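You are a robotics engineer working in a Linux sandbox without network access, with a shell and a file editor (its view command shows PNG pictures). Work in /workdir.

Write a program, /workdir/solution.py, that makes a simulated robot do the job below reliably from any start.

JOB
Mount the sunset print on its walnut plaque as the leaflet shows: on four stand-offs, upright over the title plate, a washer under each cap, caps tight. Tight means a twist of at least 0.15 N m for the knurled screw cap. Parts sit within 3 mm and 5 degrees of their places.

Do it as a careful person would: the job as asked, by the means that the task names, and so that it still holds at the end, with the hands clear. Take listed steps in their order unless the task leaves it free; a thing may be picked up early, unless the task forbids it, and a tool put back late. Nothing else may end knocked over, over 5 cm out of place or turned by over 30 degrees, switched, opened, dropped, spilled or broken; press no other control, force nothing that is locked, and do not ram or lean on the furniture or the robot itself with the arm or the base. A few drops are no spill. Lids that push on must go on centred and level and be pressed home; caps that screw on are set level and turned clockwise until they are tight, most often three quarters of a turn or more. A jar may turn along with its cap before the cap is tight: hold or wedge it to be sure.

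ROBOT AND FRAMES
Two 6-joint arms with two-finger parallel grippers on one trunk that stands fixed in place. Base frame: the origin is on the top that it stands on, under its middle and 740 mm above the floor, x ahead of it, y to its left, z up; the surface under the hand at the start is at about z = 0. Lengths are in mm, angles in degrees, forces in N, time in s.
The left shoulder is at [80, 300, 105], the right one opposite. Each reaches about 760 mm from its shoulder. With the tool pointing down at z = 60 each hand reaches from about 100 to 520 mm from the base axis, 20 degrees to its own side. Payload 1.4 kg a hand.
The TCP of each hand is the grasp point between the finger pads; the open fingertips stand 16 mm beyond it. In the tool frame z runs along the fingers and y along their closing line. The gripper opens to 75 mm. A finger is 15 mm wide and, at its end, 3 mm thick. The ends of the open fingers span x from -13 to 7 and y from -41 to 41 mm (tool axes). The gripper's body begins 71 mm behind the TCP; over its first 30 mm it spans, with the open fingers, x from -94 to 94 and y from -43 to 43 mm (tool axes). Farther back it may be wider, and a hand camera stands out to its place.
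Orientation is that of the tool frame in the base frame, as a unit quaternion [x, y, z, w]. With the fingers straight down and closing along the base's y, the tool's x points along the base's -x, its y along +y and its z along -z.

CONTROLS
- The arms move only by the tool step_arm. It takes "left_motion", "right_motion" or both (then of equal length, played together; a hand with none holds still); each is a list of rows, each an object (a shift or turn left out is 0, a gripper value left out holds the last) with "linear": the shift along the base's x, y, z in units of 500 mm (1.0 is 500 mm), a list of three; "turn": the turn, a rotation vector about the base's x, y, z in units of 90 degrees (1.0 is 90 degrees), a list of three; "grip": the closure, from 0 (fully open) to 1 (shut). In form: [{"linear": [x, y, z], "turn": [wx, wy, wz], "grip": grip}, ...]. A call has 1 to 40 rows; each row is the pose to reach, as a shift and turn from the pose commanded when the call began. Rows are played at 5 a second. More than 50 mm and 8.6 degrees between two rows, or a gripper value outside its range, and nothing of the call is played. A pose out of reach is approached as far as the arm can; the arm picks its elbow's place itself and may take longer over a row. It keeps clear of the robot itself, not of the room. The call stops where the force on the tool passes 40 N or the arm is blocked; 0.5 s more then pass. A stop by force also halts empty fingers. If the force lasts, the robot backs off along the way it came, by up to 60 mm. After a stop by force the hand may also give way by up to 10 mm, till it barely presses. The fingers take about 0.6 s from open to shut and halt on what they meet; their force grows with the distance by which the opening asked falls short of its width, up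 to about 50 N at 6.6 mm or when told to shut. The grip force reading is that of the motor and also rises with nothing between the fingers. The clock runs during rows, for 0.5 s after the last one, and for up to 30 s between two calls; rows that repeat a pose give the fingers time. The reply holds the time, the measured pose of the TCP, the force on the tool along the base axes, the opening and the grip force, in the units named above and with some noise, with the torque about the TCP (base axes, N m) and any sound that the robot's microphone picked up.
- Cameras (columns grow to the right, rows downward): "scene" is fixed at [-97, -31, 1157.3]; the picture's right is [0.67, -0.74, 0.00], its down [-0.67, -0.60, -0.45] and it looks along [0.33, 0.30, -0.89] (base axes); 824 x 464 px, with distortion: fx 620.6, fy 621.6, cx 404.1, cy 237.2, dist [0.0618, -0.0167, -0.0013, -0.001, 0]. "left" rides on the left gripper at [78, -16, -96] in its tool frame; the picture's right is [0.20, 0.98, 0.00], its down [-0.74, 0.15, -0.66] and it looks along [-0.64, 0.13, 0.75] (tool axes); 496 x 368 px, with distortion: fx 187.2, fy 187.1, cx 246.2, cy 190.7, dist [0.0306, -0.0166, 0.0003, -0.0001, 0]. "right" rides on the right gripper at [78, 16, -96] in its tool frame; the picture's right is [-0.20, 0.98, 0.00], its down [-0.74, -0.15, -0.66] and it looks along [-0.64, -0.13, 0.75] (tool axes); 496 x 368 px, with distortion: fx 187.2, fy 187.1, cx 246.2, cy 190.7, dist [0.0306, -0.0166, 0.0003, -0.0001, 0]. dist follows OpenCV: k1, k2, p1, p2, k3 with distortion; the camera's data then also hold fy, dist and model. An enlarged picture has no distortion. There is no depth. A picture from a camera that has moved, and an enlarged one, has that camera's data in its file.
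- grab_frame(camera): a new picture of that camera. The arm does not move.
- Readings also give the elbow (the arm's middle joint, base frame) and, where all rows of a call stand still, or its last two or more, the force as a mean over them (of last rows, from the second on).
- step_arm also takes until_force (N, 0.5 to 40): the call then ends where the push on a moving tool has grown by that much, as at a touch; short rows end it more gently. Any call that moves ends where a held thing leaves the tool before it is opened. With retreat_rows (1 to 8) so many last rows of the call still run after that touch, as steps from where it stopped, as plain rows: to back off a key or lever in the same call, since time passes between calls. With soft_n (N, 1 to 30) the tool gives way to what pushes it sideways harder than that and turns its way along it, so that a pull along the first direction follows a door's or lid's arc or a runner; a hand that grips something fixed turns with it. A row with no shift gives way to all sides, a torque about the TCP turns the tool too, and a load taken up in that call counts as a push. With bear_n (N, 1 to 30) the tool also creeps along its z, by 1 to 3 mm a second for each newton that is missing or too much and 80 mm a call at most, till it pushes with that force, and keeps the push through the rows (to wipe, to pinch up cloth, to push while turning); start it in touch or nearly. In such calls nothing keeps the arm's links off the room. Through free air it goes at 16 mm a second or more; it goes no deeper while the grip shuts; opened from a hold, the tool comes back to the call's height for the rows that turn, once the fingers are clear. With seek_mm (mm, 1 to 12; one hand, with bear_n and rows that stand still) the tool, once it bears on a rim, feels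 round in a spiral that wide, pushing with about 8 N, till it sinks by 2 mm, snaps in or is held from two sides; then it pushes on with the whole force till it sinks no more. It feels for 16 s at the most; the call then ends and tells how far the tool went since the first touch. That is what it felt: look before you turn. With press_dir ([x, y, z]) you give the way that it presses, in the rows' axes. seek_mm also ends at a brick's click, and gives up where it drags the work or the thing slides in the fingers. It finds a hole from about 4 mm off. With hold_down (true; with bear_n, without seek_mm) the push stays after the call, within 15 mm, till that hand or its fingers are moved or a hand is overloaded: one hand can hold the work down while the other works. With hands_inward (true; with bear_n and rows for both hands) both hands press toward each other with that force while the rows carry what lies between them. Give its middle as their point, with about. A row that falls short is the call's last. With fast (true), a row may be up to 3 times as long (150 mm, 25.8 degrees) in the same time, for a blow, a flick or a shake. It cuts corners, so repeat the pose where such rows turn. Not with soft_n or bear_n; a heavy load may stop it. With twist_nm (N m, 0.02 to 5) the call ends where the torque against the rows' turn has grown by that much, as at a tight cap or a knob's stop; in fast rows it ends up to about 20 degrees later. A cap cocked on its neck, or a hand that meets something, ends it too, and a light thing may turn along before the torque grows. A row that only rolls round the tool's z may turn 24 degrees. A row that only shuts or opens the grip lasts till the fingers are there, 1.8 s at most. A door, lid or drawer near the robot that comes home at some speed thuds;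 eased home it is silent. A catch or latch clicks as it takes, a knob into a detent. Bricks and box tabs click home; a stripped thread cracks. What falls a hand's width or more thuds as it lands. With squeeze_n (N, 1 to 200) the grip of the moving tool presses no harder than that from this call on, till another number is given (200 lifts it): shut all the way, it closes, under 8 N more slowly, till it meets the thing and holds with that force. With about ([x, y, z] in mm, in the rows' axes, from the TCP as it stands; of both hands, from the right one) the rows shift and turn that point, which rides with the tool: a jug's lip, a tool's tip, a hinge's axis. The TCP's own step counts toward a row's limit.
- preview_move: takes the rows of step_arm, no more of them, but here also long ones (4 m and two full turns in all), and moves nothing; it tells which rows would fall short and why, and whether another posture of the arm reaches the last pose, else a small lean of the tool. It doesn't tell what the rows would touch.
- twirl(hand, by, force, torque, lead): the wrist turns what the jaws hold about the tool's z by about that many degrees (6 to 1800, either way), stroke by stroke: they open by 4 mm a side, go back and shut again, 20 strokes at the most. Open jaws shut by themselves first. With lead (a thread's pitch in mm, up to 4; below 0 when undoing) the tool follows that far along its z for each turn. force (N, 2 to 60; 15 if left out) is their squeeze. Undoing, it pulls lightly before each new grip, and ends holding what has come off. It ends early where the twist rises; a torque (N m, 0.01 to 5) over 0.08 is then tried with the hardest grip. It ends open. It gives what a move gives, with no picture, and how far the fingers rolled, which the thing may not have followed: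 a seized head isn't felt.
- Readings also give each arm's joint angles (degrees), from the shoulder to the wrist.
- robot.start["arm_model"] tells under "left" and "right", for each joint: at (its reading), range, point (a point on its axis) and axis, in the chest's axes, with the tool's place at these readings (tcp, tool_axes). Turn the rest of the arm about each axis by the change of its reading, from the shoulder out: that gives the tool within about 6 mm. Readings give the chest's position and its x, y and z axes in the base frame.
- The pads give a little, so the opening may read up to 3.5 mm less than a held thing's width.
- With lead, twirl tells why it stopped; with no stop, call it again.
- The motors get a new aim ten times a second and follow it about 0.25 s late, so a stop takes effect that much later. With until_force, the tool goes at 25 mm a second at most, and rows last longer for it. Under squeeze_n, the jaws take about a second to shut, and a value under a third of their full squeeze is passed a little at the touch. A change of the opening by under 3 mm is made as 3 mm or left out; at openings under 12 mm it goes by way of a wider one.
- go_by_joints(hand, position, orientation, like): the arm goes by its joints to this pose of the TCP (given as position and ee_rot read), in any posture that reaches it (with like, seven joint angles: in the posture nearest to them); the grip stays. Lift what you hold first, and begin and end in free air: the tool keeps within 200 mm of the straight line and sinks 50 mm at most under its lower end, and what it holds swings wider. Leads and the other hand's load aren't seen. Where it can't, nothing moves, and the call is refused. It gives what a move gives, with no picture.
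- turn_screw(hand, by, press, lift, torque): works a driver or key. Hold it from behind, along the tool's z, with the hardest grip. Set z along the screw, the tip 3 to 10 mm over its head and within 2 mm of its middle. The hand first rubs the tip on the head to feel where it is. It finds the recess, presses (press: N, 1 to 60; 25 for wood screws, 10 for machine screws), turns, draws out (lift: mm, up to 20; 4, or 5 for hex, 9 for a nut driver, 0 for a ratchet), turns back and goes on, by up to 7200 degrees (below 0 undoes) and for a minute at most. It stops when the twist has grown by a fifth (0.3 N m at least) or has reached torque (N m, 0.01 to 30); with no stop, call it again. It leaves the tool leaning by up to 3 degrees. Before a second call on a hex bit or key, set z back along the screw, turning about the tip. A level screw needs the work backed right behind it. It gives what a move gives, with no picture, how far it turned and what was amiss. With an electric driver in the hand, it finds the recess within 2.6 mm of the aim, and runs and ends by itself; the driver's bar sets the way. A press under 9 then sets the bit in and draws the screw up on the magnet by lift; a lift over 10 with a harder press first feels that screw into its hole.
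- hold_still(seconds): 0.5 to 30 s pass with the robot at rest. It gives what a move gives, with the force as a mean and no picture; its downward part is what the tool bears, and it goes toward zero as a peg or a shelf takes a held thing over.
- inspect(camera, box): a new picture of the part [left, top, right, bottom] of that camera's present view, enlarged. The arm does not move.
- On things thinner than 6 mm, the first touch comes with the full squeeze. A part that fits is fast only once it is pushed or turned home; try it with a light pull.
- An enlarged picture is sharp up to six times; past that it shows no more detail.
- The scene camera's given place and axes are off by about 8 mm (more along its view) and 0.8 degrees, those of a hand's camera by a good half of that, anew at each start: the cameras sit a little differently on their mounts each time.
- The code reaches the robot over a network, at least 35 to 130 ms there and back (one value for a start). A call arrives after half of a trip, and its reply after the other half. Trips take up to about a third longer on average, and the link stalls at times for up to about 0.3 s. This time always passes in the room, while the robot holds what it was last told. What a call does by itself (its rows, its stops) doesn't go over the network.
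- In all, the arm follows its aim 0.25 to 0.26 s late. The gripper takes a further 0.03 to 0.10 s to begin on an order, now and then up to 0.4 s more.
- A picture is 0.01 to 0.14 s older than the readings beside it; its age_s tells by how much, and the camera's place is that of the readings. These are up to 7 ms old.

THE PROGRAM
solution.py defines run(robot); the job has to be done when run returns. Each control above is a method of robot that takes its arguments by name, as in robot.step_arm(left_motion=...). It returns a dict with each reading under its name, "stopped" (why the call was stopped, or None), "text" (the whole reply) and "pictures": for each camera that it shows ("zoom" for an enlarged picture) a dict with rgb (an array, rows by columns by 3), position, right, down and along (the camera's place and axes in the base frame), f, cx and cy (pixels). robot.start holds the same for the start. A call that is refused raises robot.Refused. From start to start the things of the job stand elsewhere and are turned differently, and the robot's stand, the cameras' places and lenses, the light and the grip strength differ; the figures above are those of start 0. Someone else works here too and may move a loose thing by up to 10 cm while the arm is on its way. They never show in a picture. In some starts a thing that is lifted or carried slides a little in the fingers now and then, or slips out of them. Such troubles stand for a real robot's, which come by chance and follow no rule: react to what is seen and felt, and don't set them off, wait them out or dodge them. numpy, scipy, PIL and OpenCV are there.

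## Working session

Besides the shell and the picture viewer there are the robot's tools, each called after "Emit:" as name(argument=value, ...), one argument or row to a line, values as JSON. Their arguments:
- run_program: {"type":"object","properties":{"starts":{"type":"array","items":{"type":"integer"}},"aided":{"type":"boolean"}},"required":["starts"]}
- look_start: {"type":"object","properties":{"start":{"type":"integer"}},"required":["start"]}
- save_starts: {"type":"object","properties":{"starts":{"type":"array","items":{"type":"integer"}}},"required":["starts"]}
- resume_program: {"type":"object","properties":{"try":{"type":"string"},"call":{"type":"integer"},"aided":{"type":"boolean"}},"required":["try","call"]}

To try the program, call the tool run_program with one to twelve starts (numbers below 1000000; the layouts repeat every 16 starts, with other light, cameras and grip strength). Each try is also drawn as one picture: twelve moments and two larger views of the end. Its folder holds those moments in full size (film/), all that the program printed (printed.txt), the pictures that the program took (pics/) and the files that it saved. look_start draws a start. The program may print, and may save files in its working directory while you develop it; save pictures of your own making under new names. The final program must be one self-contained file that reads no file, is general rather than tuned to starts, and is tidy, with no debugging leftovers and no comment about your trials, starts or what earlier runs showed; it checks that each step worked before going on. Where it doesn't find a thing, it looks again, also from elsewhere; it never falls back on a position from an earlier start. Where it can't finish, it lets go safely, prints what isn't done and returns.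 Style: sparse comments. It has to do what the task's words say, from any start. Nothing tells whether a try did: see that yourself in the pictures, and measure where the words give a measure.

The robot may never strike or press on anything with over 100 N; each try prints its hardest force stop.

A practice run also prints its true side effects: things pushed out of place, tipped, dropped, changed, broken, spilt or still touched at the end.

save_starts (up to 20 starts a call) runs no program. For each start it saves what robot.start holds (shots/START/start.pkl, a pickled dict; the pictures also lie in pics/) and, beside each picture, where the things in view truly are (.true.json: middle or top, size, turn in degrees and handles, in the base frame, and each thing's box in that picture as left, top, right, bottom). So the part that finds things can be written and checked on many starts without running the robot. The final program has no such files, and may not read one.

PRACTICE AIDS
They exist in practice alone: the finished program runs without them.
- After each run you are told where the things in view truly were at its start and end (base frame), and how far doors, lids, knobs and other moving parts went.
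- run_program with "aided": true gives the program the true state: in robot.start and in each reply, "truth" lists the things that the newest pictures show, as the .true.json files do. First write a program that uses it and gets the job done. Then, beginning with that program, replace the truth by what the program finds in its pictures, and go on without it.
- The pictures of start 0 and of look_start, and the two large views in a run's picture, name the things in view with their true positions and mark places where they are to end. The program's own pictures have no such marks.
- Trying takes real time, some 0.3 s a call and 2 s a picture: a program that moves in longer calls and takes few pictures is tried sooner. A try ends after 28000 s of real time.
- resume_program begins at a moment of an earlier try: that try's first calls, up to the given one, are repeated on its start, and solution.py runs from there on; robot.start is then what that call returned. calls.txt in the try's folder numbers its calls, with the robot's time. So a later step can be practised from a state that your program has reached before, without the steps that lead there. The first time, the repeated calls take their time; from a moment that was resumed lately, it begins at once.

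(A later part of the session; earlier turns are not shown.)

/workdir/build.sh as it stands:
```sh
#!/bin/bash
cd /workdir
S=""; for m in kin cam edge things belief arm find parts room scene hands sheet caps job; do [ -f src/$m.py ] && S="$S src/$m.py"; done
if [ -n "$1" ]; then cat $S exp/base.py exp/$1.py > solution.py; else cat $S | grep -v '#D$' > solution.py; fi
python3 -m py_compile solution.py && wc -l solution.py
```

```bash
cd /workdir && cat src/job.py src/caps.py src/hands.py
```

```text
class Survey:
    """Finds the plaque, the print, the board and the small parts."""

    def __init__(self, scene):
        self.scene, self.todo = scene, list(scene.arms)

    def step(self):
        scene = self.scene
        if self.todo:
            scene.survey(self.todo[0])
            scene.park(self.todo.pop(0))
            return False
        if not (scene.plaque.known and scene.print.known):
            scene.search()
            raise Setback('the plaque or the print is not to be seen')
        scene.rest = shifted(scene.print.pose(), -PRINT[2] * UP)
        view = scene.overhead.look()
        for thing in sorted(scene.things, key=lambda thing: -thing.known * thing.shown(view)):
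            if thing.known:
                thing.watch(view)
                print('  overhead', thing.top, scene.belief.x[thing.at])  #D
        print('  parts', [(p.kind.name[0], *p.middle[:2].round().astype(int).tolist(), round(float(max(p.votes.values())), 1)) for p in scene.parts], 'wall', scene.room.wall)  #D
        return True

    def recover(self):
        self.scene.recover()

    def give_up(self):
        pass


def carry_out(stage, setbacks=10):
    """Runs a stage to its end. Gives the last setback if it cannot be finished."""
    trouble, last = False, 'too many tries'
    for _ in range(60):
        try:
            if trouble:
                trouble = False
                stage.recover()
            stage.scene.robot.checkpoint(type(stage).__name__, STATE)  #D
            if stage.step():
                return None
        except (Setback, stage.scene.robot.Refused) as why:
            trouble, last, setbacks = True, why, setbacks - 1
            print('SETBACK', why, traceback.extract_tb(why.__traceback__)[1:][-3:] and [f.name for f in traceback.extract_tb(why.__traceback__)[1:]])  #D
            if setbacks < 0:
                break
    return last


def finish(scene, stages):
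    global STATE  #D
    STATE = scene, stages  #D
    while stages and not (why := carry_out(stages[0][1])):
        stages.pop(0)
        if len(stages) < UNTIL: return  #D
    if stages:
        print(f'Not done: {", ".join(name for name, _ in stages)} ({why}).')
        with contextlib.suppress(Setback, scene.robot.Refused):
            stages[0][1].recover()
        with contextlib.suppress(Setback, scene.robot.Refused):
            stages[0][1].give_up()
    for arm in scene.arms:
        with contextlib.suppress(Setback, scene.robot.Refused):
            scene.lift(arm)
            scene.park(arm)


def run(robot):
    scene = Scene(robot)
    washers = Hardware(scene, WASHER)
    finish(scene, [('finding the parts', Survey(scene)), ('the stand-offs', Hardware(scene, BARREL)),
                   ('the print', Mounting(scene)), ('the washers', washers), ('the caps', Caps(scene, washers))])


class Caps(Hardware):
    """Sets the caps on the studs and screws them down."""
    ENTERED, START, HOME, THREAD, FIRM = 2.4, 52.6, 49., 1340., .36

    def __init__(self, scene, washers):
        super().__init__(scene, CAP)
        self.washers, self.turned, self.first, self.stalls, self.tried = washers, 0., None, 0, []

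    def step(self):
        if self.washers.done():
            return super().step()
        self.washers.step()
        return False

    def recover(self):
        (super() if self.washers.done() else self.washers).recover()

    def approach(self, arm, k, yaw):
        """Also looks whether the washer is still there; if not, it has to be seen to first."""
        super().approach(arm, k, yaw)
        face = np.concatenate([r * circle(24) for r in (5.5, 7., 8.5)]) + (*self.scene.stud(k)[:2], self.scene.stack[k])
        px = arm.close.project(face)
        black = is_black(sample(arm.close.img, px[None])[0])[arm.close.clear(px)]
        print('  washer', len(black), black.sum() / max(1, len(black)))  #D
        if len(black) > 25 and black.mean() < .4:
            self.washers.placed = [k]
            raise Setback('a washer has left its stud')

    def release(self, arm, k):
        self.turned, self.first, self.stalls, self.tried = 0., None, 0, []
        self.scene.stack[k] = self.START - CAP.height / 2
        super().release(arm, k)

    def around(self, k, yaw, lean=0., z=51.5):
        """The tool's pose at this cap. The fingers keep farther from the print while no cap holds it down."""
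        R, loose = down(yaw, lean), self.HOME + CAP.height / 2 not in self.scene.stack
        return pose(R, vec(*self.scene.stud(k)[:2], z + 2 * loose) - R @ PAD)

    def arc(self, arm, k, lean):
        """The longest run of yaws, clockwise, through which this arm can turn the cap."""
        self.scene.furnish(arm, self.scene.stud(k), idle=False)
        best, run, roll = [], [], None
        for yaw in range(720, 0, -10):
            T = self.around(k, yaw, lean)
            if self.scene.strain(arm, [T], OPEN, 4.) > 1.2:
                run = []
                continue
            roll, last = arm.solve(T)[5], roll
            run = (run if run and abs(roll - last) < 40 else []) + [yaw]
            best = max(best, run, key=len)
        spare = max(0, len(best) - 21) // 2
        return best[spare:spare + 21]

    def swing(self, arm, k, lean, start, end, z, pace, **options):
        """Turns the hand about the stud."""
        yaws = np.linspace(start, end, int(abs(end - start) / 2.5) + 2)
        arm.follow([arm.solve(self.around(k, yaw, lean, z)) for yaw in yaws], pace, **options)

    def stroke(self, arm, k, lean, start, end):
        """Grips the cap, turns it and goes back: fast with a grip that would slip, near the end slowly. Tells whether it is tight."""
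        slow = self.turned + start - end > self.THREAD - 250
        arm.grip(0., 5, squeeze_n=200 if slow else 35)
        if abs(arm.width + 1 - 2 * CAP.radius) > 3:
            raise Setback('the fingers missed the cap')
        try:
            self.swing(arm, k, lean, start, end, 50., 34. if slow else 85., twist_nm=.2, fast=not slow)
            resisted = arm.torque[2] > .2
        except Stopped:
            resisted = True
        turned = (start - facing(arm.tool()) + 30) % 360 - 30
        print(f'  stroke {slow} {resisted} w {arm.width:.1f} turned {turned:.0f} of {self.turned:.0f}', arm.aim - arm.q, arm.force, arm.torque, app(arm.tool(), PAD) - self.scene.stud(k))  #D
        self.turned += turned
        tight = resisted and arm.width > CAP.radius and self.withstands(arm, k, lean, start - turned)
        arm.grip(OPEN, 3)
        if resisted:
            arm.settle()
        self.swing(arm, k, lean, start - turned, start, 51.5, 85., fast=True)
        return tight

    def withstands(self, arm, k, lean, yaw):
        """Twists on in small steps with the hardest grip, till the wrist bears well over the twist that is asked or the fingers slip."""
        arm.grip(0., 2, squeeze_n=200)
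        most, self.stalls = 0., self.stalls + 1
        for ahead in range(2, 21, 2):
            arm.follow([arm.solve(self.around(k, yaw - ahead, lean, 50.))])
            print(f'   twist {ahead} {wrap(yaw - facing(arm.tool())):.1f} {arm.torque[2]:.2f}')  #D
            most = max(most, arm.torque[2])
            if most > self.FIRM or ahead > 5 and arm.torque[2] < max(.13, most - .08):
                break
        return most > max(.23, self.FIRM - .04 * self.stalls)

    def level(self, arm, k):
        z = self.height(k, self.scene.sight(arm, k), self.START - 3.6 * min(1., self.turned / self.THREAD), (.6, .6, 3.))
        self.first = self.first or z
        return z

    def check(self, k):
        """Turns the cap until it is tight and has come down."""
        scene = self.scene
        ways = [(arm, lean, self.arc(arm, k, lean)) for arm in scene.arms for lean in (0., 12., -12.)]
        arm, lean, yaws = max(ways, key=lambda w: min(len(w[2]), 15) - abs(w[1]) / 3 - 2 * (w[0] in scene.parked) - 4 * self.tried.count(w[:2]))
        self.tried.append((arm, lean))
        print('tighten', k, arm.side, lean, yaws[:1], len(yaws))  #D
        if len(yaws) < 4:
            raise Setback('there is no room to turn a cap')
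        scene.park(scene.other(arm))
        scene.travel(arm, leaning(arm, self.around(k, yaws[0], lean, 85.)), OPEN)
        seen = self.level(arm, k)
        for z in (66., 51.5):
            arm.slide(self.around(k, yaws[0], lean, z), 6., within=1.5)
        if self.level(arm, k) is None and seen is None:
            self.missing(arm, k, SEAT[2] + WASHER.height)
        for n in itertools.count(1):
            if self.turned > 2 * self.THREAD or n > 40:
                raise Setback('a cap does not get tight')
            tight = self.stroke(arm, k, lean, yaws[0], yaws[-1])
            if tight or n % 4 == 0:
                z = self.level(arm, k)
                if tight and z and (z < self.first - 2 or z < self.HOME + 1.5):
                    break
            arm.slide(self.around(k, yaws[0], lean), within=2.)
        if z < self.HOME - 1.5 and self.turned > 1.4 * self.THREAD:
            print('Not done: one cap has no washer under it.')
        scene.stack[k] = self.HOME + CAP.height / 2
        arm.rise(30.)


PAD, TIPS, OPEN, LEAN = vec(-1., 0., 11.), vec((5., 0., 16.), (-5., 0., 16.), (-14.6, 0., 8.)), 40., 33.


class Hold:
    """A round part in the fingers: its middle in the tool frame, and the lean of the tool that sets it upright."""

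    def __init__(self, kind, T):
        axis = T[:3, 2] * (-1 if kind is not CAP and T[2, 2] > 0 else 1)
        self.kind, self.middle, self.lean = kind, T[:3, 3], math.degrees(math.atan2(-axis[0], -axis[2]))
        self.taken, self.snags, self.depth, self.weight = self.held(), 0, 0., .35 * (kind is not WASHER)
        self.stud = None

    def held(self):
        return pose(down(0, self.lean).T, self.middle)

    def points(self):
        return app(self.held(), self.kind.hull())

    def foot(self):
        return app(self.held(), (0., 0., -self.kind.height / 2))

    def tool(self, foot, yaw, lean=None):
        """The tool's pose that puts the part's foot here."""
        R = down(yaw, self.lean if lean is None else lean)
        return pose(R, foot - R @ self.foot())

    def outlook(self, top, yaw):
        """A pose over this stud in which the part does not hide it from the camera."""
        ahead = max(0., 18 - 20 * math.tan(math.radians(36 + self.lean)))
        return self.tool(top + rz(yaw) @ vec(ahead, 0., 20.), yaw)

    def measure(self, arm, view):
        """Finds in a picture how the part sits in the fingers. Tells whether it was made out."""
        arm.place(view)
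        view = view.bare().covered(arm.hulls(), .2)
        view.T = arm.lens()
        best = first = track([view], self.kind.model, self.taken, doubt((2.5, 1., 1.), (.5, .7, .5)), (14, 14, 7, 3, 2), self.held())
        for tilt in (0., 22., -22., 45., -45.)[:0 if first.share() > .85 else 5 if self.kind is WASHER else 1]:
            fit = track([view], self.kind.model, self.held() @ pose(ry(tilt)), doubt((6., 2., 3.), (.5, 9., .5)), (40, 14, 7, 3, 2))
            best = max(best, fit, key=lambda f: f.share() + .1 * (f is first))
        if best.share() > .6:
            now = Hold(self.kind, best.T)
            self.middle, self.lean, self.taken = now.middle, now.lean, self.taken if best is first else now.taken
        print(f'    held {first.share():.2f} {best.share():.2f}', self.middle, f'{self.lean:.1f}')  #D
        return best.share() > .6

    def aim(self, arm, top):
        """Where the foot seems to be when it is on this stud's top; the pictures tell depth less well than direction."""
        return top + self.depth * unit(top - (arm.tool() @ arm.lens())[:3, 3])

    def unscrew(self, arm):
        """Turns a cap back before it is lifted off a stud, since its thread may have caught."""
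        if self.kind is CAP and self.stud is not None:
            foot = app(arm.tool(), self.foot())
            with contextlib.suppress(Setback):
                arm.slide(pose(rz(25), foot) @ shifted(arm.tool(), -foot))


def awkward(q):
    """A cost for a stretched elbow or a bent wrist, with which fine moves come out jerky."""
    return np.sum((np.maximum((60 - q[2], q[3] - 75, abs(q[4]) - 10), 0) / (6, 4, 12)) ** 2)


def grasps(part, ground):
    """Tool poses that would hold a part by its flanks, each with a cost."""
    flat = part.kind is WASHER
    for yaw in heading(part.axis) + np.arange(0., 360., 15.):
        ahead, across, up = part.axis @ rz(yaw)
        tilt, skew = -math.degrees(math.atan2(ahead, up)), max(0., abs(across) - .12) / .12
        for lean in ([0., 12., -12., 22., -22., LEAN, -LEAN, 42., -42.] + [tilt] * (10 < abs(tilt) < LEAN + 4)) * int(skew < 3):
            R = down(yaw, lean)
            p = part.middle + (2 * UP if flat else part.axis * (up > .5)) - R @ PAD
            lift = max(0., ground + (.2 if flat else 2.5) - (TIPS @ R.T + p)[:, 2].min())
            for extra in (0.,) if flat else (0., 3., 5.5):
                yield (lean / 24) ** 2 + ((lift + extra) / 3.5) ** 2 + skew ** 2, pose(R, p + UP * (lift + extra))


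class Hardware:
    """Brings the small parts of one kind to the studs."""
    ENTERED = 4.4

    def __init__(self, scene, kind):
        self.scene, self.kind, self.studs, self.placed = scene, kind, [0, 1, 2, 3], []
        self.trying, self.failed, self.regrasps = [], [], 0

    def step(self):
        """Does what comes next. Tells whether every stud has its part."""
        arm, self.trying = self.scene.holder(), []
        if arm and arm.hold.kind is not self.kind:
            self.set_down(arm)
        elif self.placed:
            self.check(self.placed[0])
            self.placed.pop(0)
        elif arm is None:
            self.pick()
        else:
            cost, k, yaw = self.seating(arm, arm.hold)
            arm.hold.snags += 1
            if k is None or arm.hold.snags > 3 or self.easier(cost - 3.5 - self.regrasps):
                self.regrasps += 1
                self.set_down(arm)
            else:
                self.seat(arm, k, yaw)
                self.release(arm, k)
        return self.done()

    def done(self):
        return not self.studs and not self.placed

    def release(self, arm, k):
        """Lets go of the part. It has to be checked, and after the last one so have the others."""
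        stack, self.regrasps = self.scene.stack, 0
        self.studs.remove(k)
        stack[k] += self.kind.height
        self.placed = [k] + [j for j in range(4) if j != k and stack[j] == stack[k] and not self.studs]
        self.let_go(arm)

    def recover(self):
        """A part that has left the fingers on its way to a stud is looked for on that stud first."""
        self.failed, self.trying, arm = self.failed + self.trying, [], self.scene.holder()
        if arm and arm.width < self.kind.radius and arm.hold.stud in self.studs:
            self.release(arm, arm.hold.stud)
        self.scene.recover()

    def again(self, arm, p, yaw):
        """A cost for going back to where something went wrong, most of all in the same way."""
        return sum(1. + 2. * (a is arm and abs(wrap(y - yaw)) < 40) for a, q, y in self.failed if math.dist(q[:2], p[:2]) < 15)

    def give_up(self):
        if arm := self.scene.holder():
            self.set_down(arm)

    def seating(self, arm, hold):
        """The cheapest way to put a part that is held like this on a stud: cost, stud and yaw."""
        scene, best = self.scene, (np.inf, None, None)
        for k in self.studs * int(-LEAN - 4 < hold.lean < 26 and self.floor(hold) < STUDS[0, 2] - 4.2):
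            top = scene.stud(k)
            scene.furnish(arm, top, idle=False)
            for yaw in range(0, 360, 15):
                tools = [hold.tool(vec(*top[:2], self.drop(hold, k)), yaw), hold.outlook(top, yaw)]
                if (q := arm.solve(tools[0])) is not None:
                    cost = .4 - .4 * math.cos(math.radians(yaw - heading(scene.plaque.pose()[:3, 3] - top)))
                    cost += (hold.lean / 24) ** 2 + abs(abs(q[5]) - 65) / 90 + self.again(arm, top, yaw) / 2
                    cost += awkward(q)
                    if cost < best[0]:
                        best = min(best, (cost + scene.strain(arm, tools, OPEN), k, yaw), key=lambda b: b[0])
        return best

    def easier(self, cost):
        """Whether one of the arms could seat an upright part for less than this cost."""
        upright = Hold(self.kind, pose(down(0, 0).T, PAD + UP))
        return cost > 0 and any(self.seating(arm, upright)[0] < cost for arm in self.scene.arms)

    def floor(self, hold):
        """How low the part's foot may go. A fingertip that touched a corner of the loose print would make it flip."""
        tips = ((TIPS - hold.foot()) @ down(0, hold.lean).T)[:, 2].min()
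        return (PLAQUE[2] if self.kind is BARREL else SEAT[2]) + 2.3 - tips

    def drop(self, hold, k):
        """The height of the part's foot at which it is let go."""
        return 46.5 if self.kind is CAP else max(self.scene.stack[k] + 4.5, self.floor(hold))

    def plan(self, parts, arms):
        """The cheapest grasp of one of these parts, counting what must follow: cost, arm, part and tool pose."""
        scene, best, seats = self.scene, (np.inf, None, None, None), {}
        for part, arm in itertools.product(parts, arms):
            in_the_way = any(math.dist(part.middle[:2], scene.stud(k)[:2]) < 15 for k in self.studs)
            for cost, T in sorted(grasps(part, scene.support(part.middle)), key=lambda g: g[0]):
                q = arm.solve(T)
                if arm.chain.room(q) < 3:
                    continue
                cost += np.abs(q - arm.q).max() / 150 + 1.5 * self.again(arm, part.middle, facing(T)) - 6 * in_the_way
                if cost > best[0]:
                    continue
                hold = Hold(self.kind, inv(T) @ along(part.axis, part.middle))
                if (key := (arm, round(hold.lean / 3))) not in seats:
                    seats[key] = min(self.seating(arm, hold)[0], 4.5 + max(0., abs(hold.lean) - LEAN) / 8)
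                if (cost := cost + seats[key]) < best[0]:
                    scene.furnish(arm, part.middle, idle=False)
                    cost += scene.strain(arm, [arm.over(T, h) for h in (1.5 * (self.kind is WASHER), 12, 25)], OPEN)
                    best = min(best, (cost, arm, part, T), key=lambda b: b[0])
        return best

    def above(self, arm, T):
        """Joint angles from which to look at a grasp before making it."""
        self.scene.furnish(arm)
        goals = [q for h in (45, 35, 25) if (q := leaning(arm, arm.over(T, h))) is not None]
        return max(goals, key=lambda q: min(6., self.scene.room.clearance(arm, [q], OPEN)[0]), default=None)

    def pick(self):
        scene = self.scene
        parts = [part for part in scene.parts if part.kind is self.kind and part.votes[self.kind] > .45]
        _, arm, part, T = self.plan(parts, scene.arms)
        if part is None:
            parts = [part for part in scene.parts if not part.examined and (part.kind is WASHER) == (self.kind is WASHER)]
            _, arm, part, T = self.plan(parts, scene.arms)
        if part is None:
            scene.parts = [part for part in scene.parts if part.kind is not self.kind]
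            scene.search()
            raise Setback(f'no {self.kind.name} can be seen and reached')
        print('pick', self.kind.name, arm.side, part.middle, f'{_:.1f} of {len(parts)}')  #D
        scene.park(scene.other(arm))
        for _ in range(3):
            self.trying = [(arm, part.middle, facing(T))]
            scene.travel(arm, self.above(arm, T), OPEN)
            if not self.examine(arm, part):
                return
            before, T = T, self.plan([part], [arm])[3]
            if T is None:
                raise Setback('a part cannot be grasped')
            if stride(T, before) < 30:
                break
        arm.slide(arm.over(T, 22), within=2.5)
        arm.slide(T, within=1.5)
        if self.kind is WASHER and part.middle[2] < scene.support(part.middle) + 3.5:
            # fingertips that do not rest on the ground could wedge the thin washer under them
            arm.dip(PAD, app(T, PAD)[2] - 3.5)
            arm.grip(0., 4, squeeze_n=14)
        arm.grip(0., 6, squeeze_n=45)
        print(f'  shut {arm.width:.1f}', gap(arm.tool(), T), arm.force)  #D
        if abs(arm.width + 1 - 2 * self.kind.radius) > 2.5:
            arm.grip(OPEN)
            raise Setback('the fingers missed the ' + self.kind.name)
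        held = inv(arm.tool()) @ along(part.axis, part.middle)
        arm.hold = Hold(self.kind, shifted(held, (0., -held[1, 3], 0.)))
        scene.parts.remove(part)
        arm.rise(45.)

    def examine(self, arm, part):
        """Takes a close look at where and how a part lies. Tells whether it is of the right kind."""
        scene, kind = self.scene, self.kind
        wide = arm.look()
        for thing in scene.things:
            scene.follow(thing, wide)
        close, best = arm.zoom(part.middle, 75), None
        top = part.middle + UP * kind.height / 2
        for px in rounds(close, top, 34)[:2] + [close.project(top)]:
            fit = examine(close, px, scene.resting(close.on_plane(px, top[2])), [BARREL, CAP] if kind is BARREL else [kind])
            best = fit if best is None or fit.worth > best.worth else best
            if best.worth > .8:
                break
        print(f'  seen {best.kind.name} {best.worth:.2f}', best.T[:3, 3] - part.middle, best.T[:3, 2])  #D
        arm.robot.stash('examine', close, T=best.T, kind=best.kind.name)  #D
        if best.worth < .6:
            if best.worth < .35 or self.again(arm, part.middle, 0.):
                scene.parts.remove(part)
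            scene.list_parts([wide])
            raise Setback(f'the {kind.name} cannot be made out where it was')
        part.middle, part.axis, part.weight = best.T[:3, 3], best.T[:3, 2], 9.
        part.votes, part.examined = {best.kind: 9.}, True
        if best.kind is not CAP and part.axis[2] < 0:
            part.axis = -part.axis
        scene.list_parts([wide])
        return best.kind is kind

    def spots(self, arm):
        """Free places on the table, those handiest for the arm at the plaque first."""
        scene = self.scene
        scene.furnish()
        middle = scene.plaque.pose()[:3, 3]
        near = min(scene.arms, key=lambda a: np.linalg.norm(a.chain.base - middle))
        P = Map(16, (90, 560), (-500, 800)).xy.reshape(-1, 2)
        free = scene.room.distance(np.pad(P, ((0, 0), (0, 2))) + (0, 0, 2, 0))
        cost = sum((np.maximum(np.abs(np.linalg.norm(P - a.chain.base[:2], axis=1) - 300) - 110, 0) / 40) ** 2 for a in (near, arm))
        cost += np.linalg.norm(P - arm.tool()[:2, 3], axis=1) / 300 + np.maximum(70 - free, 0) / 10
        return P[np.argsort(cost + 99 * (free < 30))[:60:3]]

    def set_down(self, arm):
        """Stands the held part on the table as upright as can be, to take it again in a better way."""
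        scene, hold, best = self.scene, arm.hold, (np.inf, None)
        for n, spot in enumerate(self.spots(arm)):
            scene.furnish(arm, idle=False)
            for yaw, lean in itertools.product(range(0, 360, 30), {np.clip(hold.lean, -m, m) for m in (22., LEAN, 42.)}):
                R = down(yaw, lean)
                low = min((hold.points() @ R.T)[:, 2].min() - 1., (TIPS @ R.T)[:, 2].min() - 1.5)
                T = pose(R, vec(*(spot - (R @ hold.middle)[:2]), -low))
                if (cost := n / 6 + ((hold.lean - lean) / 14) ** 2) < best[0]:
                    cost += scene.strain(arm, [T, shifted(T, 30 * UP)], OPEN)
                    best = min(best, (cost, T), key=lambda b: b[0])
        if (T := best[1]) is None:
            raise Setback('there is no room to set a part down')
        print('set down', app(T, hold.middle), hold.lean)  #D
        scene.travel(arm, self.above(arm, T))
        arm.slide(shifted(T, 12 * UP), within=2.)
        arm.slide(T, within=1.5)
        part = Part(app(arm.tool(), hold.middle))
        part.middle[2], part.votes = hold.kind.height / 2, {hold.kind: 9.}
        self.let_go(arm)
        scene.parts.append(part)

    def let_go(self, arm):
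        arm.hold = None
        arm.grip(OPEN, 3)
        arm.rise(45.)

    def sight(self, arm, k):
        """Looks at the stud and the held part. Tells whether the part was made out."""
        if arm.width < self.kind.radius:
            raise Setback(f'the {self.kind.name} has left the fingers')
        seen = arm.hold.measure(arm, close := self.scene.sight(arm, k))  #D
        arm.robot.stash('sight', close, H=arm.hold.held(), kind=self.kind.name, k=k, stack=list(self.scene.stack), mounted=self.scene.mounted, plaque=self.scene.plaque.pose())  #D
        print('    miss', arm.misses(arm.hold.foot(), self.scene.stud(k)))  #D
        return seen  #D
        return arm.hold.measure(arm, self.scene.sight(arm, k))

    def approach(self, arm, k, yaw):
        self.scene.travel(arm, arm.solve(arm.hold.outlook(self.scene.stud(k), yaw)))
        self.sight(arm, k)

    def seat(self, arm, k, yaw):
        scene, hold, lean, depths = self.scene, arm.hold, arm.hold.lean, [0.]
        print('seat', k, yaw, f'{hold.lean:.1f}')  #D
        self.trying, hold.stud = [(arm, scene.stud(k), yaw)], k
        self.approach(arm, k, yaw)
        for aside in vec((0, 0, 0), (0, 0, 0), (0, 1.3, 0), (0, -1.3, 0), (1.3, 0, 0), (-1.3, 0, 0)) @ rz(-yaw):
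            if abs(hold.lean - lean) > 7:
                raise Setback(f'the {self.kind.name} has turned in the fingers')
            arm.slide(hold.tool(scene.stud(k) + 5 * UP, yaw), within=2.)
            for _ in range(3):
                arm.line_up(hold.foot(), hold.aim(arm, scene.stud(k)) + aside)
                self.sight(arm, k)
                if np.linalg.norm(arm.misses(hold.foot(), hold.aim(arm, scene.stud(k)) + aside)[:2]) < .6:
                    break
            if self.thread(arm, k, depths):
                if app(arm.tool(), hold.foot())[2] > self.drop(hold, k) + 2:
                    arm.slide(hold.tool(vec(*scene.stud(k)[:2], self.drop(hold, k)), yaw), 6.)
                return
            arm.dip(hold.foot(), scene.stud(k)[2] + 7.)
        raise Setback(f'the {self.kind.name} does not go on the stud')

    def thread(self, arm, k, depths):
        """Lowers the part, and tells whether the stud has gone into it. depths: how far down it seemed in the tries before."""
        hold, lean, top = arm.hold, arm.hold.lean, STUDS[k, 2]
        enough = min(self.ENTERED + max(-1.2, min(depths)), top - self.floor(hold) - .8)
        for depth in (5.5, 8.):
            arm.dip(hold.foot(), max(hold.aim(arm, self.scene.stud(k))[2] - depth, self.floor(hold)), top + 1.5)
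            felt = top - app(arm.tool(), hold.foot())[2]
            known = self.sight(arm, k)
            seen = self.scene.stud(k) - app(arm.tool(), hold.foot())
            print(f'  dip {felt:.1f}', seen, arm.aim - arm.q, arm.force)  #D
            if abs(hold.lean - lean) > 12 or self.kind is WASHER and not known:
                return False
            if (felt + seen[2]) / 2 > enough:
                return np.linalg.norm(seen[:2]) < 3
            if (felt + seen[2]) / 2 < enough - 1.8 and self.kind is WASHER:
                break
        if abs(hold.lean - lean) < 4:
            depths.append(seen[2])
            hold.depth += .7 * (np.clip(1.2 * seen[2], -3., 3.) - hold.depth)
        return False

    def height(self, k, close, z, play):
        """How high the middle of the part on this stud is, about z; None if the picture shows no such part."""
        T = pose(p=vec(*self.scene.stud(k)[:2], z))
        fit = track([close], self.kind.model, T, doubt(play, 1.), (20, 10, 5, 2))
        self.scene.robot.stash('check', close, T=fit.T, kind=self.kind.name)  #D
        print(f'  check {fit.share():.2f} {fit.hits()} z {fit.T[2, 3]:.1f}', gap(fit.T, T))  #D
        return fit.T[2, 3] if fit.share() > .5 and np.linalg.norm(gap(fit.T, T)[:2]) < 4 else None

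    def check(self, k):
        """Makes sure that the part rests on its stud, if need be from several places."""
        scene, z = self.scene, self.scene.stack[k] - self.kind.height / 2
        for arm in scene.arms:
            if math.dist(arm.tool()[:3, 3], scene.stud(k)) < 70:
                if self.height(k, arm.zoom(scene.stud(k), 75), z, (1.5, 1.5, .7)):
                    return
        for _ in range(2):
            arm = scene.regard(scene.arms, scene.stud(k)[None], 165.)
            if self.height(k, scene.sight(arm, k), z, (1., 1., .7)):
                return
        self.missing(arm, k, z - self.kind.height / 2)

    def missing(self, arm, k, stack):
        """Searches for a part that should be on this stud; it may be leaning against it."""
        self.studs.append(k)
        self.scene.stack[k], self.placed = stack, []
        self.scene.search([arm])
        if all(math.dist(part.middle[:2], self.scene.stud(k)[:2]) > 15 for part in self.scene.parts):
            self.scene.parts.append(part := Part(self.scene.stud(k) - UP))
            part.votes = {self.kind: 1.}
        raise Setback(f'the {self.kind.name} is not on its stud')
```

```bash
cd /workdir && rm -rf src_033 && cp -r src src_033 && ./build.sh && grep -c '#D' solution.py; md5sum solution.py
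```

```text
2767 solution.py
0
3035d9db0d0fe9de5709299ea0d6b802  solution.py
```

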